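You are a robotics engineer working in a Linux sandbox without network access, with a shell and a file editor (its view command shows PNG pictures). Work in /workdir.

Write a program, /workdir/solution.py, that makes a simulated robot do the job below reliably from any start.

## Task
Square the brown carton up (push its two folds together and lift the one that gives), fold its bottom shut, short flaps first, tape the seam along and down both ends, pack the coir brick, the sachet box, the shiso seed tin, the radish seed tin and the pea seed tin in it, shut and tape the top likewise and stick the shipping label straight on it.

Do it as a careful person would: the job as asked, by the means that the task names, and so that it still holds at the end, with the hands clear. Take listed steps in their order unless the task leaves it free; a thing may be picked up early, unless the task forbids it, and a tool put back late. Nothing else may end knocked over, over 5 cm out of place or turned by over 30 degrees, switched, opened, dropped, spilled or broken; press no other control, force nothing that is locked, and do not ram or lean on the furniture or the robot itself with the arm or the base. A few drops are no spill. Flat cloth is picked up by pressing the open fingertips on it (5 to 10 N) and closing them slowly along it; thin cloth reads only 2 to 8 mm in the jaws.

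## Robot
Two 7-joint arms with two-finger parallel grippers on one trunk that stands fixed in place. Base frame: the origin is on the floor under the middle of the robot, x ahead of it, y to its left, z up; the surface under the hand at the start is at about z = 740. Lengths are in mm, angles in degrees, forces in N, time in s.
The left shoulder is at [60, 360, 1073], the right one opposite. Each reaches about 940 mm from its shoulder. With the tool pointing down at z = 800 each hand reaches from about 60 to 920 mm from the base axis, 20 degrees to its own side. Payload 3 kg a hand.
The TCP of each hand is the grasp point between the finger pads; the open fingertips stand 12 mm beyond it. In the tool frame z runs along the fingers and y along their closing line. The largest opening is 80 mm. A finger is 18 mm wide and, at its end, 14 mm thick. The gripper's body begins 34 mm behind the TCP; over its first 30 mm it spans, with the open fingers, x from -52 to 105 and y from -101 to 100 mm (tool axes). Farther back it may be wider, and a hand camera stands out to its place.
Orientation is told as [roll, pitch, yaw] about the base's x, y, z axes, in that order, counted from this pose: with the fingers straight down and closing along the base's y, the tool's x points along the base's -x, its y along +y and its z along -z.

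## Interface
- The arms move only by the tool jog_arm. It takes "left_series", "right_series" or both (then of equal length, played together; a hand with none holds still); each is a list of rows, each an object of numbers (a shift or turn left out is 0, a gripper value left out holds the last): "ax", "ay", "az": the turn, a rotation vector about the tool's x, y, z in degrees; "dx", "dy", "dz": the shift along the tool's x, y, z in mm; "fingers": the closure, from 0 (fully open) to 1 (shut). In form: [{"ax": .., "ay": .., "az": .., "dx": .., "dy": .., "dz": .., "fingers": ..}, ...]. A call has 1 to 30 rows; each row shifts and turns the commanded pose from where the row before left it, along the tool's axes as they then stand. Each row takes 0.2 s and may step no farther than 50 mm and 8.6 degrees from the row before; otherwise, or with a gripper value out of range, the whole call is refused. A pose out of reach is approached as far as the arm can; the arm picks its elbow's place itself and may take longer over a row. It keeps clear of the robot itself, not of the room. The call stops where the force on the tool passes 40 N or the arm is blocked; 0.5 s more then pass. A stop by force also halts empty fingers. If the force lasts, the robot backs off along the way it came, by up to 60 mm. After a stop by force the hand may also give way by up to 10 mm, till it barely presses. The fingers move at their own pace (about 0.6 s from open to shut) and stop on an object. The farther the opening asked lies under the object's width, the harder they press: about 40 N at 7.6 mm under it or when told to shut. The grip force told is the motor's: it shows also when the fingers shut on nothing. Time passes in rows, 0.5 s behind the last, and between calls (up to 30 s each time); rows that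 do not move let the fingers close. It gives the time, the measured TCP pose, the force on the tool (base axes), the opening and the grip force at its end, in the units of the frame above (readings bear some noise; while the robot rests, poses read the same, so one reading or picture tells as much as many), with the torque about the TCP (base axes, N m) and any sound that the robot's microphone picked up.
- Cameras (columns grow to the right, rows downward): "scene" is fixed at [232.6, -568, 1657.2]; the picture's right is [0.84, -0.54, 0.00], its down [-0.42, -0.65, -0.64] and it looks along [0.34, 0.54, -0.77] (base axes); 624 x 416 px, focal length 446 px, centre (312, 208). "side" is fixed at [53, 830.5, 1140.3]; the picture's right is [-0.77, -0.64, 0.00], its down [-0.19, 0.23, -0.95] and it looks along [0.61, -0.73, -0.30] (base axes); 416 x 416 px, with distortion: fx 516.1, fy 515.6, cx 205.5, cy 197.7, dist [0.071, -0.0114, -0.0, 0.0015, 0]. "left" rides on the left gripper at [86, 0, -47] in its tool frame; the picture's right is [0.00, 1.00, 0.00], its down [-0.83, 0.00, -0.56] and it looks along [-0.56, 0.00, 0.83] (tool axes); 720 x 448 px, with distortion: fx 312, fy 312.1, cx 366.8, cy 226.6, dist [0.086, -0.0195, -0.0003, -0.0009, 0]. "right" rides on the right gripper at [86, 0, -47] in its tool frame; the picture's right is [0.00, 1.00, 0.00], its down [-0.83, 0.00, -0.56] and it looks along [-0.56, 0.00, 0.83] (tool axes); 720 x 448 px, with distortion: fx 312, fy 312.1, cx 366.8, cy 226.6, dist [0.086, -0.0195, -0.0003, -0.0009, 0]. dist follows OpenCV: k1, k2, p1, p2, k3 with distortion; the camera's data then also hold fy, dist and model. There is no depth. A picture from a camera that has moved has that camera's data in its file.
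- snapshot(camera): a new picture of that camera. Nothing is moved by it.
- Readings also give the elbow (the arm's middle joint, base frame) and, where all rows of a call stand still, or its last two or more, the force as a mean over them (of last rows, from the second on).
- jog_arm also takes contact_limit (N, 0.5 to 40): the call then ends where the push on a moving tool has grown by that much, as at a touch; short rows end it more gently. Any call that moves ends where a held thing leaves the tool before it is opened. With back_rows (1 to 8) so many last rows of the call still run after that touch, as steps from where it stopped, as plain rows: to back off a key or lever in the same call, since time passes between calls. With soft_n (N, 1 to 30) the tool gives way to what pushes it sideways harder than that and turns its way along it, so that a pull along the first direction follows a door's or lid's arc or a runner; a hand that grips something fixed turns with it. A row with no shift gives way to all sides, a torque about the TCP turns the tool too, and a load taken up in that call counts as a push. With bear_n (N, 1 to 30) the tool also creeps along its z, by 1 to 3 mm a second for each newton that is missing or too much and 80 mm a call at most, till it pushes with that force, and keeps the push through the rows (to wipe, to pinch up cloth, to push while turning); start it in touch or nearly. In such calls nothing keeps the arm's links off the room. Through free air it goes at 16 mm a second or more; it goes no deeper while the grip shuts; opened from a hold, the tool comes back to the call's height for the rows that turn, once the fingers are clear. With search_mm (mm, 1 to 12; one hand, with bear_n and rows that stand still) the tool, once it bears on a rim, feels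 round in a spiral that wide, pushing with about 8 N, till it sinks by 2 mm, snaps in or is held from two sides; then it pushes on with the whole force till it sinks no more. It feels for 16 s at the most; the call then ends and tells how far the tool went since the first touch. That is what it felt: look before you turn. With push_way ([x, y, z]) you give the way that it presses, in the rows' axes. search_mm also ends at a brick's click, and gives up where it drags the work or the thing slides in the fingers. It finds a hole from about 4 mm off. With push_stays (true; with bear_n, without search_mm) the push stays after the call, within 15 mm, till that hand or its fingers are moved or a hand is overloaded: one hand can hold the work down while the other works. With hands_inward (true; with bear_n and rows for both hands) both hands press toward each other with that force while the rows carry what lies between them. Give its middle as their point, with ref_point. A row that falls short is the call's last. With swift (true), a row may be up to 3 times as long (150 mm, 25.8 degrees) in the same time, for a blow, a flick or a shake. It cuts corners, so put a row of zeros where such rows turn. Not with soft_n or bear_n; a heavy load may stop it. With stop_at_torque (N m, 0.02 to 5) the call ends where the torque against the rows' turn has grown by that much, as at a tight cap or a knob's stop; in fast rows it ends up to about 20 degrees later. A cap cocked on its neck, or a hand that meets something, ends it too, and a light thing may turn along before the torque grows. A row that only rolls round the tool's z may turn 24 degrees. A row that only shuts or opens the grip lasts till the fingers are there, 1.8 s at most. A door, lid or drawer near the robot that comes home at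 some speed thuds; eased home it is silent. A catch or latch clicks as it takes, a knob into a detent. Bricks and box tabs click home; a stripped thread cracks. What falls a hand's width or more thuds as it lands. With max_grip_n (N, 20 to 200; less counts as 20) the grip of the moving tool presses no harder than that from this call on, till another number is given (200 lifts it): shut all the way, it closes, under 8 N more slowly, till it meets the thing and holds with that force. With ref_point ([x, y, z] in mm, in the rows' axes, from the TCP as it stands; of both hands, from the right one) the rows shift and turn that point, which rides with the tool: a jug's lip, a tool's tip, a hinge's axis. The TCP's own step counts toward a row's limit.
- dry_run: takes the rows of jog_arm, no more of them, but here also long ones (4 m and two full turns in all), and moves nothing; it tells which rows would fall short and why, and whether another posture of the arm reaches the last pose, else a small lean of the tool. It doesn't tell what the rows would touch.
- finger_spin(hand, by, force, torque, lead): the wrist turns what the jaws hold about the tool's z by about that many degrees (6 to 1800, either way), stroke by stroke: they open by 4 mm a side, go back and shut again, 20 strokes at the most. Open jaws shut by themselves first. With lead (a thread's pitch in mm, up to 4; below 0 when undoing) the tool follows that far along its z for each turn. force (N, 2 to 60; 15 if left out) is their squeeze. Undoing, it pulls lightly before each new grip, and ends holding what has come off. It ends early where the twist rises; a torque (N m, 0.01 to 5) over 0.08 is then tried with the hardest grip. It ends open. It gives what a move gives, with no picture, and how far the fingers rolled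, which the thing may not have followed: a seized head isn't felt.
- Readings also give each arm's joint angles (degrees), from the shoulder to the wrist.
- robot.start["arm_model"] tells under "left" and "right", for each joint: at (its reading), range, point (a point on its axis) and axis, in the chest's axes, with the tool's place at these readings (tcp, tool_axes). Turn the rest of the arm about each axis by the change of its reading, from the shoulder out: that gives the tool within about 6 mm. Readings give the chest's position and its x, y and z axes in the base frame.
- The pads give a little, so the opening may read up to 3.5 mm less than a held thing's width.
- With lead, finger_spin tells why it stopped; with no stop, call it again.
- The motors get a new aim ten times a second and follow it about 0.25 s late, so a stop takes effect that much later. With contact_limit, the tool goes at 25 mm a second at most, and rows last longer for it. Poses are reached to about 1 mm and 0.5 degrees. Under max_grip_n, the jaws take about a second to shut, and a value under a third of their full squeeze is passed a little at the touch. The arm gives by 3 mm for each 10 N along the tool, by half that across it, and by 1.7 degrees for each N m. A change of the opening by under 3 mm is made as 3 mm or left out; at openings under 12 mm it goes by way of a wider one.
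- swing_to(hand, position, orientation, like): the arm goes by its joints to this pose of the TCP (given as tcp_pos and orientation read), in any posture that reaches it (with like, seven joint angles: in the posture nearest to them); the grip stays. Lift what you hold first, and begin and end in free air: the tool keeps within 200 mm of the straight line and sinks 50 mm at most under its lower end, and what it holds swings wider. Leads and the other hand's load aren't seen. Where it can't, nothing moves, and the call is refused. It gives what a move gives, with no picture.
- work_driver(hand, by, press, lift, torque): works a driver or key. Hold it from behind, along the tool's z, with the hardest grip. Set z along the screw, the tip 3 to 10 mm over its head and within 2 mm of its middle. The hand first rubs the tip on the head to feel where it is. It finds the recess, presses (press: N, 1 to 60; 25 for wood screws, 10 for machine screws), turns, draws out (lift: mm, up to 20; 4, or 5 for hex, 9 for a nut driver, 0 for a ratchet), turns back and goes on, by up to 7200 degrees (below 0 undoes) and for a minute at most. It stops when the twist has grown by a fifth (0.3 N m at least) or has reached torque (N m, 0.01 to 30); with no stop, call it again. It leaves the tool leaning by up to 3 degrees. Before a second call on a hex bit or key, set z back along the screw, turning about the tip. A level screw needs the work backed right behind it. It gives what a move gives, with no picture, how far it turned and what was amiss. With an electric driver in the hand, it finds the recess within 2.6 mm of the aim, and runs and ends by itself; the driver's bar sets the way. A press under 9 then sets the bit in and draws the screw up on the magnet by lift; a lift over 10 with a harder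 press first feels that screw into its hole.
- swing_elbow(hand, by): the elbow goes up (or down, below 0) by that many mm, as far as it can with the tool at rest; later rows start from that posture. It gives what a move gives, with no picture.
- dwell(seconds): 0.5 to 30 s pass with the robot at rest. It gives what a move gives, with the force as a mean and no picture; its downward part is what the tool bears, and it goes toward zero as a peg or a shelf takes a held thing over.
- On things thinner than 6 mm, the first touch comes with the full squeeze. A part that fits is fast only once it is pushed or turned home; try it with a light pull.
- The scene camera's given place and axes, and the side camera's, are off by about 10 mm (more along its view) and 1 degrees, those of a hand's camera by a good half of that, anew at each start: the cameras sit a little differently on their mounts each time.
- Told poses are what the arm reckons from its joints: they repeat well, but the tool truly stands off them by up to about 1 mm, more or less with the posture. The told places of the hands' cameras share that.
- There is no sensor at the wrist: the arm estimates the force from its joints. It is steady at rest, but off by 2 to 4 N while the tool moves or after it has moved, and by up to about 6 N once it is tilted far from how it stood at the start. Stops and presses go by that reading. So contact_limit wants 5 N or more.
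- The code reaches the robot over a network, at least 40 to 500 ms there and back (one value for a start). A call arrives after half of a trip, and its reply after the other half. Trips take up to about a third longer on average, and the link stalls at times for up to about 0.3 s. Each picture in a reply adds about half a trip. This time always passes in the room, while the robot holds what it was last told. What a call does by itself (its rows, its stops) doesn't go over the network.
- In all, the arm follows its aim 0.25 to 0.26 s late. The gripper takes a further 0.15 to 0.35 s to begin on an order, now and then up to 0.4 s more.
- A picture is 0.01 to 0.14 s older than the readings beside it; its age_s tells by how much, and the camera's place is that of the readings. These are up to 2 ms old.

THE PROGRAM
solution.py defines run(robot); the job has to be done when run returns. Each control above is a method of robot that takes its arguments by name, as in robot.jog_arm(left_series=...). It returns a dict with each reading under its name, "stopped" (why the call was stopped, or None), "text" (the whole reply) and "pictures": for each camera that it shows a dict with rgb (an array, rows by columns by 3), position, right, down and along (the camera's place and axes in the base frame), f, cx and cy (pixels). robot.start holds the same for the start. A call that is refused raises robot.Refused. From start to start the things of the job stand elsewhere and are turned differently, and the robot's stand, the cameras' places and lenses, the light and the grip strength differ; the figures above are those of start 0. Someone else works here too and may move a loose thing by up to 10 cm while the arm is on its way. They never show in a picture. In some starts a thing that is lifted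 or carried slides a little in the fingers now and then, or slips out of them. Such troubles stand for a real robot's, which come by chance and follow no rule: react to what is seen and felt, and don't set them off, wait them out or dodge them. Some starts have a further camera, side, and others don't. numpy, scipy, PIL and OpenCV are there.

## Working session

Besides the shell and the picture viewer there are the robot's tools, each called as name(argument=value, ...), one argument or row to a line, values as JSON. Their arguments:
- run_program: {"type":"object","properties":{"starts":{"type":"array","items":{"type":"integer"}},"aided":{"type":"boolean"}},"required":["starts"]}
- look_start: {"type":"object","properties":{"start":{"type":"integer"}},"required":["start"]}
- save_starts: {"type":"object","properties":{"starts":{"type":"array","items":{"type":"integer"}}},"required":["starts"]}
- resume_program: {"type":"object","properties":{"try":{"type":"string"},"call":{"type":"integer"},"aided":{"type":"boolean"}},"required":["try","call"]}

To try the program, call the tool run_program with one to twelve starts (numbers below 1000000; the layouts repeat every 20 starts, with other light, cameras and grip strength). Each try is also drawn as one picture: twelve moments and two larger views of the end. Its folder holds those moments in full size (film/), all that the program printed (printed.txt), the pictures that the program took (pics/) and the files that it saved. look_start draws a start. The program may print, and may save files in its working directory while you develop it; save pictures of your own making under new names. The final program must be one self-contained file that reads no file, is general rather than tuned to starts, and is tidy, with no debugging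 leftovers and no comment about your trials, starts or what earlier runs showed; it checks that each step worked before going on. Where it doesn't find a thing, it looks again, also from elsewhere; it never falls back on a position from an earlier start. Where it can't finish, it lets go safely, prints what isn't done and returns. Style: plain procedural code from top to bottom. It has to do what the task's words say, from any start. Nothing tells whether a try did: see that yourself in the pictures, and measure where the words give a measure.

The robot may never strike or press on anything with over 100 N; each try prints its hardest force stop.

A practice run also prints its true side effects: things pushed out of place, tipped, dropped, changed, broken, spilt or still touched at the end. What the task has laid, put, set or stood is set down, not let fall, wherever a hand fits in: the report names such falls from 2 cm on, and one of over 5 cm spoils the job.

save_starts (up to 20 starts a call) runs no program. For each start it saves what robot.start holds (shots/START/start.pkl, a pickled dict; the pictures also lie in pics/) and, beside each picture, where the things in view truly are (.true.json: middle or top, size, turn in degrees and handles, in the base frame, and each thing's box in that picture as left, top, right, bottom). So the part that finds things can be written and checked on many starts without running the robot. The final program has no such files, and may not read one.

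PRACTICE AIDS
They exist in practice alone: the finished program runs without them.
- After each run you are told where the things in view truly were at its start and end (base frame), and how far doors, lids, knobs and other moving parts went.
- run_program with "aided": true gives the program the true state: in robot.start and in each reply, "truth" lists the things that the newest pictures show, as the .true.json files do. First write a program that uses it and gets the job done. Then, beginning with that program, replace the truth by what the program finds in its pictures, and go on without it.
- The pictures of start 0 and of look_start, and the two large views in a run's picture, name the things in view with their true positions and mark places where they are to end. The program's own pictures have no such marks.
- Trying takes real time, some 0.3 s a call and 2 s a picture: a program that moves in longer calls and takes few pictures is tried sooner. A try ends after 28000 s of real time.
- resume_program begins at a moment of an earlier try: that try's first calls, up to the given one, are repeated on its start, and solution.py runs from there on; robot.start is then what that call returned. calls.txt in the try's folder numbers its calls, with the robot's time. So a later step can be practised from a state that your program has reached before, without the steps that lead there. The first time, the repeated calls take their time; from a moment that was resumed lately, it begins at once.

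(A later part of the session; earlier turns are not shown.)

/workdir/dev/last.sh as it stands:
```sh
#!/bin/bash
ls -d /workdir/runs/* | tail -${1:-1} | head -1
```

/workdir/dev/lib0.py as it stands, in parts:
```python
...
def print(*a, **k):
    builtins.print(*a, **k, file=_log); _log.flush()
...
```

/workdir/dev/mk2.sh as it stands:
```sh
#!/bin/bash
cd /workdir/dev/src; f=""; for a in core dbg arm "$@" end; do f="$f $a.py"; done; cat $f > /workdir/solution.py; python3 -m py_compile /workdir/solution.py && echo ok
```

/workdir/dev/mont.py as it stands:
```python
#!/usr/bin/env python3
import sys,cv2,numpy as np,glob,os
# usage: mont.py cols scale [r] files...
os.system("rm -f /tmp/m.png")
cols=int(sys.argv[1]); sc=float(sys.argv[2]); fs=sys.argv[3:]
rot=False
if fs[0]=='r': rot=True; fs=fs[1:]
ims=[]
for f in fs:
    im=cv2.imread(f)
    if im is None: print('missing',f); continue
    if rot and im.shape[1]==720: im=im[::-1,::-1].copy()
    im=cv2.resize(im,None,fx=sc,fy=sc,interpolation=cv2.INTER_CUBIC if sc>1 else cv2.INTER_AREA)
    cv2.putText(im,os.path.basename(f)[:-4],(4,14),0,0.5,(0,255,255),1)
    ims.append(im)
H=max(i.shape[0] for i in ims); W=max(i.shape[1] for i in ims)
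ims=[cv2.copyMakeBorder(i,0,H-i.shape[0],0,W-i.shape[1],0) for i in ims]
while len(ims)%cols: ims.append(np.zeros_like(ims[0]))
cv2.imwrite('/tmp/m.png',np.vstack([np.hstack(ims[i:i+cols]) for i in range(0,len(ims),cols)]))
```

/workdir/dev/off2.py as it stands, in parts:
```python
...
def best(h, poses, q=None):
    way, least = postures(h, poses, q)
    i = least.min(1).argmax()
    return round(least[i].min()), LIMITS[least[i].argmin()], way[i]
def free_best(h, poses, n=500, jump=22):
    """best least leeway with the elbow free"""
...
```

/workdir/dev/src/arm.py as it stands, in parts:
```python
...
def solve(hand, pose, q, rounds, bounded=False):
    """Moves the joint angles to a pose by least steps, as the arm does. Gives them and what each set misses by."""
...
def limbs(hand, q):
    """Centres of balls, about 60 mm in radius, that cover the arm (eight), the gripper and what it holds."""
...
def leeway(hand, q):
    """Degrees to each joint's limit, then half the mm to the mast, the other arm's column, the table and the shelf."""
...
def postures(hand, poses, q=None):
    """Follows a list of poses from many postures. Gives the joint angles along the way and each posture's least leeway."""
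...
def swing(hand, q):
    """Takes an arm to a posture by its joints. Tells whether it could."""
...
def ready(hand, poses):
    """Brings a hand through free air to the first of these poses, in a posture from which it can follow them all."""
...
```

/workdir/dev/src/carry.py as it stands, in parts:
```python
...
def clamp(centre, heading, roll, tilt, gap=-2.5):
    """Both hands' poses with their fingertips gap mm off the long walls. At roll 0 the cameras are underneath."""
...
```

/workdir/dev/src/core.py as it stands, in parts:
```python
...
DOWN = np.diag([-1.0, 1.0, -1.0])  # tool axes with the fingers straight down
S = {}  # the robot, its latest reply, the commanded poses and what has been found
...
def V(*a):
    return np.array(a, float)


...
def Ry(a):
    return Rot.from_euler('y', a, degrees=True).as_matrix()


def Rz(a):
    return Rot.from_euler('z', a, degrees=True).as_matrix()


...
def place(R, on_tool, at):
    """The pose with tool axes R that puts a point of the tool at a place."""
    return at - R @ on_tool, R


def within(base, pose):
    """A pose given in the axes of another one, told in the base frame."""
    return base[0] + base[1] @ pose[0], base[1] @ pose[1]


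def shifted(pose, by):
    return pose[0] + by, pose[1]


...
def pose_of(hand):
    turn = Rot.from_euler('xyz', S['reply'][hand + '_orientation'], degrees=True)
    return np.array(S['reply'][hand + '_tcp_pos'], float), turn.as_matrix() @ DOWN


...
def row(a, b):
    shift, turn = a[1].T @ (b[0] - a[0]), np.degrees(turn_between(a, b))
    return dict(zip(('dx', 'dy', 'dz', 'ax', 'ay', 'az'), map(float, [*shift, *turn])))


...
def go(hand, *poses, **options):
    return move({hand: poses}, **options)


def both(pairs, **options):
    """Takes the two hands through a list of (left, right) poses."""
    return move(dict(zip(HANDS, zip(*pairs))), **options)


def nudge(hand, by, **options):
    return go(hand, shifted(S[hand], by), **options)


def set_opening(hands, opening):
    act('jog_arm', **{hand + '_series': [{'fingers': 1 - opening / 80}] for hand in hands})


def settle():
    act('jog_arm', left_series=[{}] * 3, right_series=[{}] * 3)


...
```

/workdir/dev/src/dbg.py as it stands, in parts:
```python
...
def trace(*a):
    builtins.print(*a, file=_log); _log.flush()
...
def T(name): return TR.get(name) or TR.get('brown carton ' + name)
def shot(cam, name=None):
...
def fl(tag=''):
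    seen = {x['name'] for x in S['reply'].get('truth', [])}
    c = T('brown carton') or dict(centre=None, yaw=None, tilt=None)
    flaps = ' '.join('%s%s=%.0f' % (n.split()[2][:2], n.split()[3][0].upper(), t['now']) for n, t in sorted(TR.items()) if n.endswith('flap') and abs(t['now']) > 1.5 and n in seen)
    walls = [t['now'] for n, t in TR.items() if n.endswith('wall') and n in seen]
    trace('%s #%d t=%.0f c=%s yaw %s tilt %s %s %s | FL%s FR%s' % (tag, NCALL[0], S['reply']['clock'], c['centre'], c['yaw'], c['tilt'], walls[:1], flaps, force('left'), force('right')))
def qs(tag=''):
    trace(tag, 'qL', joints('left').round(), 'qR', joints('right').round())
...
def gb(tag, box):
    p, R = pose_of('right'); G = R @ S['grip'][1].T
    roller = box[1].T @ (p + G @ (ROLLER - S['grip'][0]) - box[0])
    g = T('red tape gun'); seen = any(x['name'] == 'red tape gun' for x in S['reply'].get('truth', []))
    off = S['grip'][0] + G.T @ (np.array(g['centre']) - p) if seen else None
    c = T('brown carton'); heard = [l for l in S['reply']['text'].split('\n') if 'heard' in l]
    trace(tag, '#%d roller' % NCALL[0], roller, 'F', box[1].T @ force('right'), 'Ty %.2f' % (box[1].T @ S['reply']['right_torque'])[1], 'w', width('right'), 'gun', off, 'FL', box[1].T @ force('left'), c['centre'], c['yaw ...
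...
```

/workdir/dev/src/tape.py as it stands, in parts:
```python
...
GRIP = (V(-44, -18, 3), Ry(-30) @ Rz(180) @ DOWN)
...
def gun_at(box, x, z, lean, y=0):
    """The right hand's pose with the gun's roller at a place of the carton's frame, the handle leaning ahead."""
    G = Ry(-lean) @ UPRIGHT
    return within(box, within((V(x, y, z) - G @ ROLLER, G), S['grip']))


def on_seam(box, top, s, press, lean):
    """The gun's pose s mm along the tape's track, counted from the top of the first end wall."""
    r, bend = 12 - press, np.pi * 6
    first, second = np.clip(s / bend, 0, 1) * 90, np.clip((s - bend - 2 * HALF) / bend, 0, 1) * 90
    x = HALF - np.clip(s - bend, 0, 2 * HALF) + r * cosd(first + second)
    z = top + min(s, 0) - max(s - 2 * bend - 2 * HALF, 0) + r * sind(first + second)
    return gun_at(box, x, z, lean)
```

```bash
cd /workdir/dev/src; cat > t5.py <<'E'
import re
def trial():
    S['shelf'] = 690; S['centre'] = V(555, -36, 0); S['grip'] = GRIP
    go('left', (V(560, 150, 1000), Rz(-90) @ DOWN))
    box = (V(555, -36, 0), Rz(-50))
    p = on_seam(box, 1000, -30, 0, -48)
    w, l = postures('right', [p], V(-48, 50, 52, 104, 65, 44, -65)[None])
    q, _ = solve('right', p, V(-48, 50, 52, 104, 65, 44, -65)[None], 20)
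    swing('right', q[0])
    leans = (45, 50, 55, 60, 65, 70)
    for y in (-180, -110, -40, 10):
        for h in (-30, -40, -50, -60, -70):
            s = 'y %4d h %d: ' % (y, h)
            for x in (440, 490, 540, 600, 660, 710):
                res = []
                for top in (919, 847):
                    box = (V(x, y, 0), Rz(h))
                    path = [on_seam(box, top, s_, 0, l) for s_, l in ((-30, -48), (30, -35), (140, -10), (200, 15), (245, 40))] + [on_seam(box, top, 315, 0, l) for l in leans]
                    t = S['robot'].dry_run(right_series=[row(a, b) for a, b in zip([S['right']] + path, path)])['text']
                    m = re.search(r'\(row (\d+): ([^;]*);', t)
                    if not m: res.append('70  ')
                    else:
                        k = int(m.group(1)) - 7; why = m.group(2)
                        res.append(('%2d' % leans[k] if k >= 0 else 'r' + m.group(1)) + ('A ' if 'other arm' in why else 'B ' if 'body' in why else 'j' + why[6] if 'joint' in why else '? '))
                s += ' %s/%s|' % tuple(res)
            trace(s)
E
../mk2.sh carry tape t5
```

```text
ok
```

run_program(
  starts=[16],
  aided=true,
)

```text
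start 16: the program ran to its end; ended at 97 s after 242 calls; force stops 0; side effects: none; picture: runs/058_start16/film.png
truly, at the start (base frame, mm): brown carton middle [560.0, 105.0, 742.0], turned -90.0 degrees; coir brick middle [514.0, 429.0, 763.0], turned 44.0 degrees; brown carton inside top [515.0, 105.0, 818.0], turned -90.0 degrees; sachet box middle [606.0, 323.0, 761.0], turned 37.0 degrees; shiso seed tin middle [691.0, 368.0, 766.0], turned 33.0 degrees; radish seed tin middle [631.0, 438.0, 766.0], turned 43.0 degrees; pea seed tin middle [571.0, 507.0, 766.0], turned 53.0 degrees; shipping label middle [622.0, -400.0, 815.0], turned -90.0 degrees; brown carton back bottom flap middle [471.0, -45.0, 751.0], turned to 0.0 degrees (shut 90.0, open 0.0); brown carton right bottom flap middle [475.0, -80.0, 744.0], turned to -0.0 degrees (shut 90.0, open 0.0); brown carton back wall middle [560.0, -45.0, 751.0], turned to 178.0 degrees (shut 90.0, open 0.0); brown carton right wall middle [560.0, -80.0, 744.0], turned to 2.0 degrees (shut 90.0, open 0.0); picking board middle [595.0, 406.0, 743.0], turned 41.0 degrees; brown carton back top flap middle [649.0, -45.0, 751.0], turned to 0.0 degrees (shut 90.0, open 0.0); brown carton right top flap middle [645.0, -80.0, 744.0], turned to -0.0 degrees (shut 90.0, open 0.0); brown carton front bottom flap middle [471.0, 105.0, 742.0], turned to 0.0 degrees (shut 90.0, open 0.0)
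truly, at the end (base frame, mm): brown carton middle [560.0, 105.0, 742.0], turned -90.0 degrees; coir brick middle [514.0, 429.0, 763.0], turned 44.0 degrees; brown carton inside top [515.0, 105.0, 818.0], turned -90.0 degrees; sachet box middle [606.0, 323.0, 761.0], turned 37.0 degrees; shiso seed tin middle [691.0, 368.0, 766.0], turned 33.0 degrees; radish seed tin middle [631.0, 438.0, 766.0], turned 43.0 degrees; pea seed tin middle [571.0, 507.0, 766.0], turned 53.0 degrees; shipping label middle [622.0, -400.0, 815.0], turned -90.0 degrees; brown carton left wall middle [560.0, 140.0, 748.0], turned to 2.0 degrees (shut 90.0, open 0.0); brown carton left bottom flap middle [475.0, 140.0, 748.0], turned to 0.0 degrees (shut 90.0, open 0.0); brown carton left top flap middle [645.0, 140.0, 748.0], turned to 0.0 degrees (shut 90.0, open 0.0); brown carton front bottom flap middle [471.0, 105.0, 742.0], turned to 0.0 degrees (shut 90.0, open 0.0); brown carton front top flap middle [649.0, 105.0, 742.0], turned to 0.0 degrees (shut 90.0, open 0.0); carton leaflet middle [885.0, -190.0, 873.0], turned -90.0 degrees; brown carton back wall middle [560.0, -45.0, 751.0], turned to 178.0 degrees (shut 90.0, open 0.0); red tape gun middle [605.0, -250.0, 769.0], turned 10.0 degrees
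truly, parts that move: brown carton back bottom flap turns from 90 (shut) to 0 (open) degrees: 0 at the start, 0 to 0 on the way, 0 at the end; brown carton right bottom flap turns from 90 (shut) to 0 (open) degrees: -0 at the start, -0 to -0 on the way, -0 at the end; brown carton back wall turns from 90 (shut) to 0 (open) degrees: 178 at the start, 178 to 178 on the way, 178 at the end; brown carton right wall turns from 90 (shut) to 0 (open) degrees: 2 at the start, 2 to 2 on the way, 2 at the end; brown carton back top flap turns from 90 (shut) to 0 (open) degrees: 0 at the start, 0 to 0 on the way, 0 at the end; brown carton right top flap turns from 90 (shut) to 0 (open) degrees: -0 at the start, -0 to -0 on the way, -0 at the end; brown carton front bottom flap turns from 90 (shut) to 0 (open) degrees: 0 at the start, 0 to 0 on the way, 0 at the end; brown carton left wall turns from 90 (shut) to 0 (open) degrees: 2 at the start, 2 to 2 on the way, 2 at the end
```

```bash
cd /workdir; cat $(dev/last.sh)/log.txt
```

```text
   swung [-54.  30.  61. 111.  67.  40. -66.] -> [-53.  30.  60. 111.  68.  40. -66.]
y -180 h -30:  r6B /r5B | r6B /r5B | 70  /45j2| 60j2/r6j2| r1? /r1? | r1? /r1? |
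y -180 h -40:  70  /65B | 70  /70  | 70  /65j2| 45B /r6B | 55B /r6B | r1? /r1? |
y -180 h -50:  70  /70  | 70  /45B | r6B /r6B | 50B /r6B | 60B /55B | 70  /60j2|
y -180 h -60:  70  /r6B | 55B /r5B | 45B /r6B | 70  /70  | 70  /r5A | r5A /70  |
y -180 h -70:  50B /45B | 55j5/55j5| 60j5/60j5| r5A /r5A | r5A /65j5| r5A /r5A |
y -110 h -30:  70  /70  | 70  /70  | 70  /60j2| 50B /r6B | r1? /r1? | r1? /r1? |
y -110 h -40:  70  /45B | 50B /45B | 45B /r6B | 45B /r6B | 55B /45B | r1? /r1? |
y -110 h -50:  70  /r6B | r6B /r5B | r6B /r6B | 65B /50B | 70  /r5A | 70  /r5A |
y -110 h -60:  r6B /r6B | 50B /55B | 70  /65j5| r5A /r5A | r5A /70  | r5A /70  |
y -110 h -70:  r5j5/r6j5| r6j5/45j5| r5A /45j5| r5A /r5A | r5A /r5A | r5A /r5A |
y  -40 h -30:  55B /45B | 45B /45B | 45B /r6B | 45B /r6B | r1? /r1? | r1? /r1? |
y  -40 h -40:  r6B /r5B | r6B /r5B | r6B /r6B | 65B /r6B | r5A /r5A | r1? /r1? |
y  -40 h -50:  r6B /r5B | r6A /r5B | 50A /r6B | r5A /55B | r5A /70  | r5A /70  |
y  -40 h -60:  r5B /r5A | 45j5/45A | r5A /55j5| r5A /55j5| r4A /r5A | r5A /r4A |
y  -40 h -70:  r5j5/r5j5| r5A /r5j5| r5A /r4A | r4A /r4A | r4A /r4A | r4A /r4A |
y   10 h -30:  r6B /r6B | r6B /r6B | r6B /r6B | r5A /r6B | r1? /r1? | r1? /r1? |
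y   10 h -40:  r6B /r5B | r6B /r5B | r4j5/r5B | r5A /r5A | r5A /70  | r1? /r1? |
y   10 h -50:  r6A /r5B | r4A /r5B | r4A /50A | r4A /70  | r4A /70  | r5A /70  |
y   10 h -60:  r5j5/r5A | r4A /r6j5| r4A /r4A | r4A /45j5| r4A /r4A | r4A /r4A |
y   10 h -70:  r5A /r5j5| r4A /r5j5| r4A /r4A | r4A /r4A | r4A /r4A | r4A /r4A |
```

```bash
cd /workdir/dev; cat > k11.py <<'E'
exec(open('off2.py').read())
from multiprocessing import Pool
q = V(-48,-58,111,107,132,-24,-118)[None]
print(leeway('right', q), limbs('right', q)[0][:8])
S['grip'] = GRIP
def job(a):
    y, psi = a; s = 'y %4d psi %d: ' % a; l0, l1 = -48, 62
    for x in (450, 490, 560, 630, 700):
        S['shelf'] = x + 30; ra, rb, rf = [], [], []
        for top in (919, 847):
            box = (V(x, y, 0), Rz(psi))
            P = lambda L: [on_seam(box, top, s_, 0, l) for s_, l in L]
            A = P(((-28, l0), (0, l0), (30, -30), (200, -15))); B = P(((170, 0), (245, 40), (265, l1), (315, l1)))
            ra.append(best('right', A)[:2]); rb.append(best('right', B)[:2]); rf.append(free_best('right', A + B[1:], 200)[:2])
        s += ' %3d%s %3d%s %3d%s |' % (*min(ra), *min(rb), *min(rf))
    return s
with Pool(2) as p:
    for s in p.map(job, [(y, psi) for y in (-180, -90, 10) for psi in (-30, -40, -50, -60)]): print(s)
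E
export OMP_NUM_THREADS=1; time python3 k11.py
```

```text
[[116.  41.  53.  67.  32.   9.  91.   7.  20. 114. 182.]] [[  -6. -229. 1144.]
 [ -73.  -98. 1215.]
 [ -12.  -28. 1181.]
 [  48.   42. 1147.]
 [ 108.  111. 1113.]
 [ 168.  181. 1079.]
 [ 168.  101. 1129.]
 [ 252.  123. 1104.]]
y -180 psi -30:   16q4  -4q4   3q4 |  22q4  -2q4   3q2 |  35q4  -1q5   3q4 | -99jp  -1q5 -99-- | -99jp -11q5 -99-- |
y -180 psi -40:   14q4   4q4   9q4 |  21q4   7q4   8q2 |  32q4  10q7  13q4 |  41q2   5q5  12q5 | -99jp   4q5 -99-- |
y -180 psi -50:   15q4   8q4   9q2 |  22q4  11q4  13ms |  32q4  18q4  19q2 |  44q4  22q5  20q7 |  38q2  17q5   8q5 |
y -180 psi -60:   17q5  11q4  11q4 |  23q4  15q7  10q2 |  33q4  24q4   8q2 |  43q5  28q5   9q2 |  50q5  27q5   9q2 |
y  -90 psi -30:   22q4   7q2  10q4 |  28q4   7q4  11q4 |  39q4  12q5  10q2 |  26q2   8q5   4q1 | -99jp  -3q5 -99-- |
y  -90 psi -40:   24q4  12q4  15q7 |  29q4  15q4  19q4 |  38q4  23q4  10q2 |  44q2  17q5  10q2 | -99jp   7q5 -99-- |
y  -90 psi -50:   23q4  18q4   8q2 |  29q5  22q4  11q2 |  39q4  28q5   8q2 |  48q5  27q5   7q2 |  42q2  23q5   6q2 |
y  -90 psi -60:   19q4  18q4  16q2 |  24q4  21q4  15q2 |  31q5  31q5  12q2 |  35q5  28q7  15q2 |  42q5  30q7   6q6 |
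y   10 psi -30:   35q4  21q4  14q2 |  38q4  25q5  15q2 |  47q2  20q5  22q2 |  26q2  10q5  10q2 | -99jp   6q6 -99-- |
y   10 psi -40:   32q5  20co  12q2 |  37q4  30co   7q2 |  46q5  28q5   0q2 |  45q2  24q5   9q2 |  19q2  18q5  13q2 |
y   10 psi -50:   27q5   9co   9co |  29q5  13co   0q2 |  34q5  23co  12q2 |  40q5  30q5   6q6 |  43q2  30q7  21q2 |
y   10 psi -60:   20q5 -21co -99-- |  25ms -16co -99-- |  28q5   5co   5co |  32q5  31q5  14q2 |  38q5  30q7   9q2 |
real	0m56.225s
user	1m44.264s
sys	0m0.135s
```

```bash
cd /workdir/dev; cat > k12.py <<'E'
exec(open('off2.py').read())
for Lx in (470, 520, 600, 700):
    S['shelf'] = Lx + 45; s = 'Lx %d ' % Lx
    for gy in (-390, -300, -230, -160):
        gun = (V(Lx - 50, gy, 769), Rz(11)); r = []
        for gx, L in ((-44, 30), (-44, 15), (-105, 30), (-125, 0)):
            p = within(gun, (V(gx, -18, 3), Ry(-L) @ Rz(180) @ DOWN))
            r.append('%3d%s' % best('right', [shifted(p, V(0, 0, 200)), p])[:2])
        s += ' '.join(r) + ' | '
    print(s)
E
export OMP_NUM_THREADS=1; time python3 k12.py
```

```text
Lx 470  12q6   4q4   4q4  -1q4 |  -4q4   3q4  -7q5  -3q4 |   1q5   6q4  -5q5   0q4 |  12q6  11q4   4q5   5q4 | 
Lx 520  13q6  13q4  10q4   7q4 |   6q4  12q4  -5q5   6q4 |   8q4  14q4  -1q5   8q4 |  13q4  19q4  13q5  13q4 | 
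Lx 600  21q4  26q4  12q6  21q4 |  20q4  26q4  14q5  20q4 |  22q4  28q4  11q4  22q4 |  25q4  31q4  15q4  25q4 | 
Lx 700  38q4  41q2  28q4  38q4 |  37q4  42q4  27q4  37q4 |  38tb  44q4  28q4  38q4 |  38tb  46tb  31q4  41q4 | 
real	0m4.404s
user	0m4.318s
sys	0m0.028s
```

```bash
cd /workdir/dev/src; cat > t6.py <<'E'
def hold_pose(box, x, z):
    lean = 10 * np.sign(x)
    return within(box, place(Ry(lean) @ (DOWN if x < 0 else Rz(180) @ DOWN), V(9, 0, 12), V(x, 0, z)))
def trial():
    shot('side'); fl('start'); qs()
    H = -50
    c, spot = V(555, 90, 866), V(555, -35, 866)
    S['shelf'] = 690; S['centre'] = spot
    both([clamp(spot + V(0, 0, 170), H, 0, 50, 50)]); shot('side')
    box = (V(555, -36, 0), Rz(H)); top = 918.75
    S['grip'] = GRIP
    gun = (V(605, -251, 769), Rz(10))
    turned = place(Rz(-10), V(36, 9.5, 0), gun[0] + gun[1] @ V(36, 9.5, 0))
    tail = (V(-130, -18, 0), Rz(180) @ DOWN)
    go('left', shifted(S['left'], V(-200, 200, 0)))
    pick = within(turned, GRIP)
    way = [shifted(within(gun, tail), V(0, -60, 270)), shifted(within(gun, tail), V(0, 0, 50)), within(gun, tail), within(turned, tail), shifted(within(turned, tail), V(0, 0, 40)), shifted(pick, V(0, 0, 40)), pick]
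    ready('right', way); qs('ready')
    go('right', way[1], opening=44)
    go('right', way[2], mm=10); set_opening(['right'], 0); go('right', way[3], mm=8, deg=3); set_opening(['right'], 44)
    go('right', way[4], way[5]); shot('right', 'g00'); trace(T('red tape gun'), turned[0])
    trace(go('right', pick, mm=5, contact_limit=7), pose_of('right')[0], pick[0])
    set_opening(['right'], 0); settle(); shot('right', 'g0'); gb('gripped', box)
    S['load']['right'] = [GRIP[1].T @ (at - GRIP[0]) for at in (V(36, 10, 0), V(115, -35, 0))]
    nudge('right', V(0, 0, 30), mm=10); gb('lifted', box)
    go('right', shifted(pick, V(0, -60, 280)))
    way = [gun_at(box, 170, top + 130, -48), gun_at(box, 150, top - 28, -48), on_seam(box, top, 0, 0, -48), on_seam(box, top, 30, 0, -35), on_seam(box, top, 140, 0, -15)]
    ready('right', way); gb('over', box); qs()
    ready('left', [hold_pose(box, -50, 1020), hold_pose(box, -50, 912)]); qs()
    go('left', hold_pose(box, -50, 965), opening=64, mm=15)
    go('left', hold_pose(box, -50, 911), mm=5); settle(); shot('side', 's1'); fl('held')
    go('right', way[1], mm=25); settle(); gb('near', box); shot('scene', 'c0'); qs(); shot('right', 'g1'); shot('left', 'l1')
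    for p in (-4, 3, 6, 9):
        go('right', on_seam(box, top, -28, p, -48), mm=4); settle(); gb('p %d' % p, box)
    for s_, p, l in ((-20, 9, -48), (-12, 9, -48), (-4, 9, -48), (2, 7, -48), (6, 4, -46), (10, 2.5, -44), (14, 2.5, -42), (19, 4, -38), (35, 5, -35), (60, 5, -33), (90, 4, -30), (120, 4, -28), (145, 4, -26)):
        go('right', on_seam(box, top, s_, p, l), mm=4, deg=2); settle(); gb('s %d' % s_, box)
    shot('left', 'l2'); shot('scene', 'c1'); qs()
E
../mk2.sh carry tape t6
```

```text
ok
```

resume_program(
  try="050_start16",
  call=204,
  aided=true,
)

```text
start 16: the program ran to its end; ended at 477 s after 69 calls; force stops 0; side effects: kit carton back bottom is still touched; kit carton front bottom is still touched; kit gun is still touched; picture: runs/059_start16/film.png
truly, at the start (base frame, mm): brown carton middle [560.0, 105.0, 742.0], turned -90.0 degrees; coir brick middle [514.0, 429.0, 763.0], turned 44.0 degrees; brown carton inside top [515.0, 105.0, 818.0], turned -90.0 degrees; sachet box middle [606.0, 323.0, 761.0], turned 37.0 degrees; shiso seed tin middle [691.0, 368.0, 766.0], turned 33.0 degrees; radish seed tin middle [631.0, 438.0, 766.0], turned 43.0 degrees; pea seed tin middle [571.0, 507.0, 766.0], turned 53.0 degrees; shipping label middle [622.0, -400.0, 815.0], turned -90.0 degrees; brown carton back bottom flap middle [471.0, -45.0, 751.0], turned to 0.0 degrees (shut 90.0, open 0.0); brown carton right bottom flap middle [475.0, -80.0, 744.0], turned to -0.0 degrees (shut 90.0, open 0.0); brown carton back wall middle [560.0, -45.0, 751.0], turned to 178.0 degrees (shut 90.0, open 0.0); brown carton right wall middle [560.0, -80.0, 744.0], turned to 2.0 degrees (shut 90.0, open 0.0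); picking board middle [595.0, 406.0, 743.0], turned 41.0 degrees; brown carton back top flap middle [649.0, -45.0, 751.0], turned to 0.0 degrees (shut 90.0, open 0.0); brown carton right top flap middle [645.0, -80.0, 744.0], turned to -0.0 degrees (shut 90.0, open 0.0); brown carton front bottom flap middle [471.0, 105.0, 742.0], turned to 0.0 degrees (shut 90.0, open 0.0)
truly, at the end (base frame, mm): brown carton middle [618.0, 17.0, 866.0], turned 132.0 degrees; coir brick middle [514.0, 429.0, 763.0], turned 44.0 degrees; brown carton inside top [561.0, -35.0, 911.0], turned 132.0 degrees; sachet box middle [606.0, 323.0, 761.0], turned 37.0 degrees; shiso seed tin middle [691.0, 368.0, 766.0], turned 33.0 degrees; radish seed tin middle [631.0, 438.0, 766.0], turned 43.0 degrees; pea seed tin middle [571.0, 507.0, 766.0], turned 53.0 degrees; shipping label middle [622.0, -400.0, 815.0], turned -90.0 degrees; brown carton right bottom flap middle [509.0, 21.0, 912.0], turned to 91.1 degrees (shut 90.0, open 0.0); brown carton back bottom flap middle [529.0, -57.0, 917.0], turned to 90.3 degrees (shut 90.0, open 0.0); brown carton front bottom flap middle [590.0, -9.0, 917.0], turned to 90.3 degrees (shut 90.0, open 0.0); red tape gun middle [637.0, -143.0, 1035.0], turned -83.0 degrees; brown carton right wall middle [484.0, 50.0, 866.0], turned to 87.8 degrees (shut 90.0, open 0.0); brown carton back wall middle [501.0, -83.0, 866.0], turned to 92.2 degrees (shut 90.0, open 0.0); brown carton left bottom flap middle [610.0, -86.0, 913.0], turned to 90.3 degrees (shut 90.0, open 0.0); brown carton right top flap middle [485.0, 49.0, 781.0], turned to 1.1 degrees (shut 90.0, open 0.0)
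truly, parts that move: brown carton back bottom flap turns from 90 (shut) to 0 (open) degrees: 0 at the start, 0 to 90.3 on the way, 90.3 at the end; brown carton right bottom flap turns from 90 (shut) to 0 (open) degrees: -0 at the start, -0 to 91.2 on the way, 91.1 at the end; brown carton back wall turns from 90 (shut) to 0 (open) degrees: 178 at the start, 90.3 to 178 on the way, 92.2 at the end; brown carton right wall turns from 90 (shut) to 0 (open) degrees: 2 at the start, 2 to 89.7 on the way, 87.8 at the end; brown carton back top flap turns from 90 (shut) to 0 (open) degrees: 0 at the start, 0 to 0.4 on the way, 0.4 at the end; brown carton right top flap turns from 90 (shut) to 0 (open) degrees: -0 at the start, -0 to 1.1 on the way, 1.1 at the end; brown carton front bottom flap turns from 90 (shut) to 0 (open) degrees: 0 at the start, 0 to 90.3 on the way, 90.3 at the end; brown carton front top flap turns from 90 (shut) to 0 (open) degrees: 0.4 at the start, 0.4 to 0.4 on the way, 0.4 at the end
```

```bash
cd /workdir; cd $(dev/last.sh); cut -c1-190 log.txt; tail -1 calls.txt; python3 /workdir/dev/mont.py 2 1.0 g00.png g1.png l2.png c1.png
```

```text
start #1 t=362 c=[614.0, 13.0, 866.0] yaw 130.0 tilt 90 [90.3] baB=43 frB=44 leB=90 | FL[ 0.9 -1.8 -0.8] FR[-1.2  1.8  2.6]
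 qL [ -17.   66.   53.   76.   -5.   79. -114.] qR [ -60.  -43.  102.  150.  144.   40. -114.]
ready right direct 10/q7
   best 28/q4
   plan 12 2 33
   swung [ 19. -89. -26. 144.  57.  58. -76.] -> [-40. -62. -20. 141.  92. 111. -88.]
   swung [  76.  -53.  -65.  141.  -49.   75. -151.] -> [  74.  -51.  -65.  141.  -47.   74. -152.]
ready qL [ -95.   20.  102.  128.   12.   83. -132.] qR [  74.  -51.  -64.  141.  -47.   74. -152.]
{'name': 'red tape gun', 'centre': [602.0, -239.0, 769.0], 'size': [307.0, 125.0, 58.0], 'yaw': -10.0, 'tilt': 0, 'foot_top_z': [740.0, 798.0], 'handles': [[507.0, -240.0, 769.0]]} [ 601.7 -
False [ 555.9 -248.5  773.3] [ 555.2 -248.6  772. ]
gripped #18 roller [325.4 -41.4 770.5] F [-0.2  0.6  1.7] Ty 0.22 w 21.9 gun [-0.  -0.7 -1.4] FL [ 2.6  0.4 -0.1] [620.0, 18.0, 866.0] 134.0 
lifted #19 roller [325.3 -42.1 798.7] F [-0.   0.9 -3.6] Ty 0.32 w 21.9 gun [-0.5 -0.4 -1.7] FL [ 2.   0.2 -0.2] [620.0, 18.0, 866.0] 134.0 
ready right direct 8/sh
   best 45/sh
   plan 15 1 11
   refused it found no way there; nothing moved
   plan 14 1 11
   swung [ 43.  29. -61. 100. 100.  82. -59.] -> [ 40.  27. -57. 100.  98.  80. -60.]
over #22 roller [ 169.2   -0.9 1050.2] F [-1.4  1.7 -2.2] Ty 0.11 w 21.9 gun [ 0.6 -0.4 -1. ] FL [ 1.6  0.1 -0.1] [620.0, 18.0, 866.0] 134.0 
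 qL [ -95.   20.  102.  128.   11.   83. -132.] qR [ 40.  27. -57. 100.  97.  80. -59.]
ready left direct 21/q3
 qL [-100.   -7.  137.  121.   10.   45.  -19.] qR [ 40.  27. -56. 100.  97.  80. -59.]
held #27 t=415 c=[620.0, 18.0, 866.0] yaw 134.0 tilt 90 [92.6] baB=90 frB=90 leB=90 riB=91 | FL[-0.5  0.3 18. ] FR[-0.5  2.1 -2. ]
near #29 roller [147.1  -2.6 893.2] F [-1.6  0.9 -1.2] Ty -0.17 w 21.9 gun [ 0.4 -0.3 -1.4] FL [-0.4  0.  17.9] [620.0, 18.0, 866.0] 134.0 
 qL [-104.  -18.  142.  124.   24.   33.  -30.] qR [ 37.  37. -50. 108. 108.  81. -74.]
p -4 #34 roller [129.2  -2.3 891.7] F [ 1.7  0.8 -1.7] Ty -0.41 w 21.9 gun [ 0.3 -0.2 -1.1] FL [-0.9  0.3 18.2] [620.0, 18.0, 866.0] 134.0 
p 3 #36 roller [124.5  -2.6 891.3] F [ 4.2  1.2 -1.7] Ty -0.67 w 22.7 gun [-0.4  1.4 -0.9] FL [-1.2  0.3 18.2] [620.0, 18.0, 866.0] 134.0 
p 6 #38 roller [122.3  -2.5 891.1] F [ 4.6  0.4 -0.8] Ty -0.68 w 23.2 gun [-0.4  2.8 -1. ] FL [-1.5  0.1 18.2] [620.0, 18.0, 866.0] 134.0 
p 9 #40 roller [119.5  -2.6 891.1] F [ 5.   0.2 -1.1] Ty -0.77 w 23.8 gun [-0.4  2.8 -0.9] FL [-1.4  0.2 18.3] [620.0, 18.0, 866.0] 134.0 
s -20 #42 roller [117.8  -2.1 898.6] F [ 3.5  1.1 -2.5] Ty -0.75 w 24.0 gun [-0.1  4.3 -0.9] FL [-1.2  0.2 18.1] [620.0, 18.0, 866.0] 134.0 
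s -12 #44 roller [118.   -1.8 906.4] F [ 4.1 -0.7 -2.9] Ty -0.67 w 24.0 gun [-0.1  4.1 -0.3] FL [-1.2  0.3 18.2] [620.0, 18.0, 866.0] 134.0 
s -4 #46 roller [117.7  -2.1 914.1] F [ 3.3 -0.4 -1.4] Ty -0.66 w 24.0 gun [-0.6  3.8 -0.6] FL [-1.2  0.4 18.1] [620.0, 18.0, 866.0] 134.0 
s 2 #48 roller [117.9  -1.6 920.1] F [ 1.8  1.5 -1.4] Ty -0.50 w 24.0 gun [-0.5  4.2 -0.8] FL [-1.3  0.5 18.2] [620.0, 18.0, 866.0] 134.0 
s 6 #50 roller [118.   -1.4 925.5] F [ 0.   0.8 -0.5] Ty -0.26 w 24.0 gun [-0.2  3.8 -0.7] FL [-1.   0.4 18. ] [620.0, 18.0, 866.0] 134.0 
s 10 #52 roller [117.9  -1.9 928.8] F [ 0.8  0.9 -2.2] Ty -0.35 w 24.0 gun [-0.7  3.6 -1.1] FL [-0.9  0.3 18.1] [620.0, 18.0, 866.0] 134.0 
s 14 #54 roller [117.3  -2.9 928.9] F [ 1.2  1.2 -1.9] Ty -0.52 w 24.0 gun [-0.7  3.7 -0.5] FL [-1.1  0.4 18. ] [620.0, 18.0, 866.0] 134.0 
s 19 #56 roller [115.   -2.5 927.7] F [ 3.9  1.4 -1.9] Ty -0.71 w 24.0 gun [-0.8  3.7 -0.7] FL [-1.4  0.4 18.1] [620.0, 18.0, 866.0] 134.0 
s 35 #58 roller [ 99.8  -2.1 926.5] F [ 3.8  1.5 -2.2] Ty -0.80 w 26.7 gun [-2.3  8.2 -0.7] FL [-1.4  0.2 18.1] [620.0, 18.0, 866.0] 134.0 
s 60 #60 roller [ 76.3  -2.1 926.8] F [ 6.1  1.2 -1.6] Ty -0.97 w 30.5 gun [-4.1 14.2  0.7] FL [-1.6  0.1 18.1] [620.0, 18.0, 866.0] 134.0 
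s 90 #62 roller [ 48.1  -2.7 926.9] F [ 5.6  1.6 -0.9] Ty -1.31 w 35.1 gun [-7.6 20.1  1.9] FL [-1.8  0.2 18.2] [620.0, 18.0, 866.0] 134.0 
s 120 #64 roller [ 21.6  -2.2 926.1] F [ 8.9  0.6 -0.4] Ty -1.62 w 40.0 gun [-9.9 25.1  2. ] FL [-3.2 -0.1 18.6] [619.0, 18.0, 866.0] 133.0 
s 145 #66 roller [  1.9  -2.6 925.1] F [12.9  2.9 -1.3] Ty -2.01 w 44.6 gun [-12.1  29.1   3.4] FL [-7.2 -1.8 19.5] [618.0, 17.0, 866.0] 132.0 
 qL [-104.  -18.  142.  124.   24.   34.  -30.] qR [ 70.  -2. -48. 129. 102.  27. -94.]
272 476.6 s snapshot
```

View /tmp/m.png

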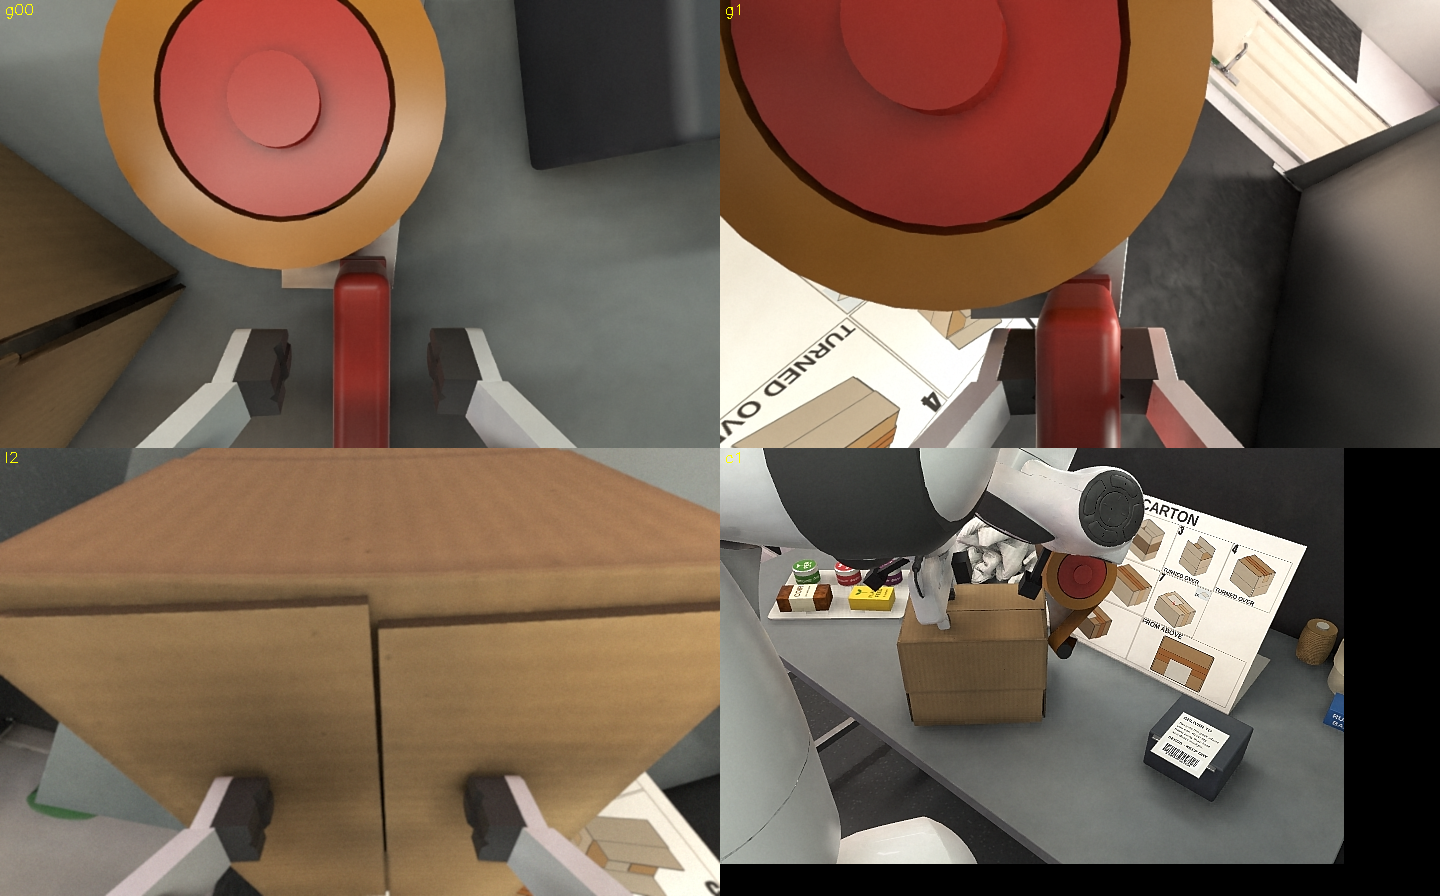

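```bash
cd /workdir/runs; cat 042*/log.txt | grep roller | cut -c1-75,120-160 | head -16; cat 038*/log.txt | grep roller | cut -c1-150; grep -n "seam_way\|lean" 038*/solution.py | tail -8; python3 /workdir/dev/mont.py 3 0.75 042*/c0.png 042*/c1.png 033*/c3.png 033*/l0.png 033*/l1.png 033*/l2.png
```

```text
x 135 p -15.0 l 0 t=281 roller [689.2  89.6 945.7] F [-0.5  1.8 -3. ] T [-0
x 100 p -5.0 l 0 t=282 roller [653.6  89.8 935.6] F [ 0.1  1.5 -2.4] T [-0.
free t=284 roller [653.5  89.9 935.6] F [ 0.   1.7 -2.4] T [-0.15, 0.26, -0
x 100 p 0.0 l 0 t=285 roller [653.4  90.8 931.3] F [ 0.3  1.6 -1.2] T [-0.3
x 78 p 0.0 l 0 t=286 roller [631.6  90.1 930.6] F [ 0.5  1.  -3. ] T [-0.06
x 78 p 0.7 l 0 t=287 roller [631.6  90.5 930.6] F [ 0.4  1.  -2.9] T [-0.06
x 56 p 0.7 l 0 t=288 roller [610.1  90.1 929.9] F [-0.6  1.1 -1.5] T [-0.28
x 56 p 1.4 l 0 t=290 roller [609.9  90.4 930. ] F [-0.9  1.1 -1.2] T [-0.31
x 34 p 1.4 l 0 t=291 roller [587.6  89.6 929.5] F [0.1 0.  0.3] T [-0.21, 0
x 34 p 2.1 l 0 t=292 roller [587.3  90.3 929.5] F [0.1 0.5 0.7] T [-0.09, 0
x 12 p 2.1 l 0 t=294 roller [565.   89.8 929.6] F [0.4 0.1 5.3] T [-0.12, 0 rip']
x 12 p 2.8 l 0 t=295 roller [564.9  89.8 929.5] F [ 0.4 -0.3  5.1] T [-0.08
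x -10 p 2.8 l 0 t=296 roller [543.6  89.5 929.5] F [ 0.4 -0.8  4.4] T [-0.1rd: rip']
x -10 p 3.5 l 0 t=297 roller [543.5  89.5 929.5] F [ 0.6 -0.9  4.3] T [-0.0
x -32 p 3.5 l 0 t=298 roller [522.2  89.9 929.5] F [1.5 0.1 8.5] T [-0.3, 0rip']
x -32 p 3.0 l -15 t=303 roller [519.4  90.2 928.9] F [-0.6  0.3  1.6] T [-0
near t=281 roller [686.   89.5 853.4] F [-0.9  0.3 -1.6] T [-0.22, 0.04, -0.14] gun [ 53.7 -17.2  29.3]  ['right hand out of reach, approached as far 
s -50 p 3 t=282 roller [678.9  89.3 848.6] F [ 3.8  1.4 -2.1] T [-0.13, -0.5, -0.1] gun [ 53.2 -17.8  28.8]  
s -50 p 7 t=283 roller [674.7  88.9 846.3] F [ 4.7 -0.1 -1.7] T [-0.09, -0.45, 0.01] gun [ 53.7 -19.4  28.2]  
s -50 p 10 t=284 roller [673.1  88.9 846.1] F [ 5.1  0.  -2. ] T [-0.09, -0.47, 0.0] gun [ 53.3 -20.1  28.4]  
s -30 p 10 t=286 roller [665.2  89.3 864.3] F [ 3.8  0.4 -3. ] T [0.0, -0.54, -0.3] gun [ 53.  -22.5  27. ]  
s -8 p 10 t=287 roller [657.4  89.1 884.8] F [ 4.  -0.7 -2.3] T [0.1, -0.55, -0.01] gun [ 53.  -24.8  27.1]  ['heard: rip']
s 5 p 7 t=289 roller [655.4  88.4 895.6] F [ 3.6  1.  -2.6] T [0.06, -0.47, -0.03] gun [ 53.3 -25.2  26.2]  ['heard: rip']
s 12 p 5 t=291 roller [652.8  88.9 900.2] F [ 3.6  0.  -1.9] T [-0.06, -0.58, -0.12] gun [ 53.1 -25.9  25.9]  
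s 19 p 3 t=293 roller [649.6  88.4 902.2] F [ 5.1  0.  -2.9] T [-0.06, -0.43, -0.07] gun [ 52.4 -26.5  26. ]  ['heard: rip']
s 35 p 3 t=296 roller [635.1  88.4 897.3] F [ 5.8  0.1 -1.6] T [-0.01, -0.6, 0.07] gun [ 51.6 -30.8  24.8]  
s 60 p 4 t=298 roller [617.   89.1 889.5] F [ 6.6  1.6 -1.2] T [-0.11, -0.71, -0.01] gun [ 50.8 -36.4  22.6]  ['right hand out of reach, approached as
189:    """pose of a hand, camera outward and leaning outward, whose finger holds a flap at angle a."""
190:    R = frame(inward * sind(lean) - V(0, 0, cosd(lean)), x=-inward)
191:    if a >= lean: return on_flap(pivot, inward, a, r, R)
199:def gun_pose(roller, lean):
200:    G = Ry(-lean) @ Gv
210:def seam_way(s, top, press):
223:    def at(s, press, lean=0):
224:        x, z = seam_way(s, top, press); return gun_pose(o + V(x, 0, z), lean)
```

View /tmp/m.png

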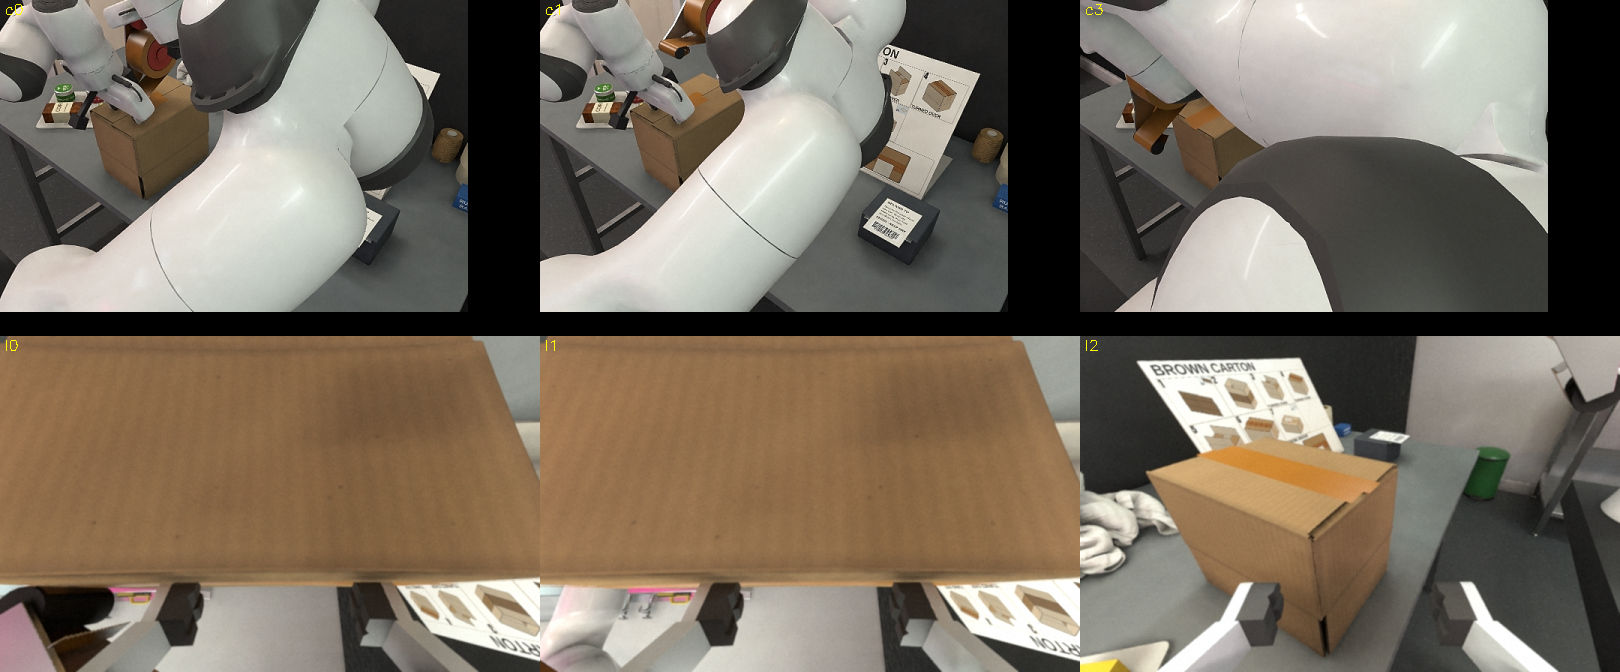

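```bash
cd /workdir/dev/src; python3 - <<'E'
s = open('t6.py').read()
s = s.replace("turned = place(Rz(-10), V(36, 9.5, 0), gun[0] + gun[1] @ V(36, 9.5, 0))", "turned = shifted(gun, V(-35, -3, 0))")
s = s[:s.index("    for p in (-4, 3, 6, 9)")]
s += '''    trace('grip force', S['reply']['right_grasp_force'])
    for p in (-4, -1, 1, 3, 5):
        go('right', on_seam(box, top, -30, p, -48), mm=4); settle(); gb('p %d' % p, box)
    go('right', *[on_seam(box, top, s_, -10, -48) for s_ in (-30, 0, 6, 12, 19, 40)], mm=8); settle(); gb('round', box); shot('scene', 'c1')
'''
open('t6.py', 'w').write(s)
E
../mk2.sh carry tape t6
```

```text
ok
```

resume_program(
  try="050_start16",
  call=204,
  aided=true,
)

```text
start 16: the program ran to its end; ended at 443 s after 46 calls; force stops 0; side effects: kit carton back bottom is still touched; kit carton front bottom is still touched; kit gun is still touched; picture: runs/060_start16/film.png
truly, at the start (base frame, mm): brown carton middle [560.0, 105.0, 742.0], turned -90.0 degrees; coir brick middle [514.0, 429.0, 763.0], turned 44.0 degrees; brown carton inside top [515.0, 105.0, 818.0], turned -90.0 degrees; sachet box middle [606.0, 323.0, 761.0], turned 37.0 degrees; shiso seed tin middle [691.0, 368.0, 766.0], turned 33.0 degrees; radish seed tin middle [631.0, 438.0, 766.0], turned 43.0 degrees; pea seed tin middle [571.0, 507.0, 766.0], turned 53.0 degrees; shipping label middle [622.0, -400.0, 815.0], turned -90.0 degrees; brown carton back bottom flap middle [471.0, -45.0, 751.0], turned to 0.0 degrees (shut 90.0, open 0.0); brown carton right bottom flap middle [475.0, -80.0, 744.0], turned to -0.0 degrees (shut 90.0, open 0.0); brown carton back wall middle [560.0, -45.0, 751.0], turned to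 178.0 degrees (shut 90.0, open 0.0); brown carton right wall middle [560.0, -80.0, 744.0], turned to 2.0 degrees (shut 90.0, open 0.0); picking board middle [595.0, 406.0, 743.0], turned 41.0 degrees; brown carton back top flap middle [649.0, -45.0, 751.0], turned to 0.0 degrees (shut 90.0, open 0.0); brown carton right top flap middle [645.0, -80.0, 744.0], turned to -0.0 degrees (shut 90.0, open 0.0); brown carton front bottom flap middle [471.0, 105.0, 742.0], turned to 0.0 degrees (shut 90.0, open 0.0)
truly, at the end (base frame, mm): brown carton middle [614.0, 13.0, 866.0], turned 130.0 degrees; coir brick middle [514.0, 429.0, 763.0], turned 44.0 degrees; brown carton inside top [556.0, -36.0, 911.0], turned 130.0 degrees; sachet box middle [606.0, 323.0, 761.0], turned 37.0 degrees; shiso seed tin middle [691.0, 368.0, 766.0], turned 33.0 degrees; radish seed tin middle [631.0, 438.0, 766.0], turned 43.0 degrees; pea seed tin middle [571.0, 507.0, 766.0], turned 53.0 degrees; shipping label middle [622.0, -400.0, 815.0], turned -90.0 degrees; brown carton right bottom flap middle [508.0, 20.0, 912.0], turned to 91.2 degrees (shut 90.0, open 0.0); brown carton back bottom flap middle [525.0, -61.0, 917.0], turned to 90.4 degrees (shut 90.0, open 0.0); brown carton front bottom flap middle [585.0, -11.0, 917.0], turned to 90.4 degrees (shut 90.0, open 0.0); red tape gun middle [699.0, -213.0, 996.0], turned 132.0 degrees; brown carton right wall middle [483.0, 50.0, 866.0], turned to 89.7 degrees (shut 90.0, open 0.0); brown carton back wall middle [496.0, -85.0, 866.0], turned to 90.3 degrees (shut 90.0, open 0.0); brown carton left bottom flap middle [603.0, -92.0, 913.0], turned to 90.7 degrees (shut 90.0, open 0.0); brown carton right top flap middle [484.0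, 49.0, 781.0], turned to 1.1 degrees (shut 90.0, open 0.0)
truly, parts that move: brown carton back bottom flap turns from 90 (shut) to 0 (open) degrees: 0 at the start, 0 to 90.4 on the way, 90.4 at the end; brown carton right bottom flap turns from 90 (shut) to 0 (open) degrees: -0 at the start, -0 to 91.2 on the way, 91.2 at the end; brown carton back wall turns from 90 (shut) to 0 (open) degrees: 178 at the start, 90.3 to 178 on the way, 90.3 at the end; brown carton right wall turns from 90 (shut) to 0 (open) degrees: 2 at the start, 2 to 89.7 on the way, 89.7 at the end; brown carton back top flap turns from 90 (shut) to 0 (open) degrees: 0 at the start, 0 to 0.4 on the way, 0.4 at the end; brown carton right top flap turns from 90 (shut) to 0 (open) degrees: -0 at the start, -0 to 1.1 on the way, 1.1 at the end; brown carton front bottom flap turns from 90 (shut) to 0 (open) degrees: 0 at the start, 0 to 90.4 on the way, 90.4 at the end; brown carton front top flap turns from 90 (shut) to 0 (open) degrees: 0.4 at the start, 0.4 to 0.4 on the way, 0.4 at the end
```

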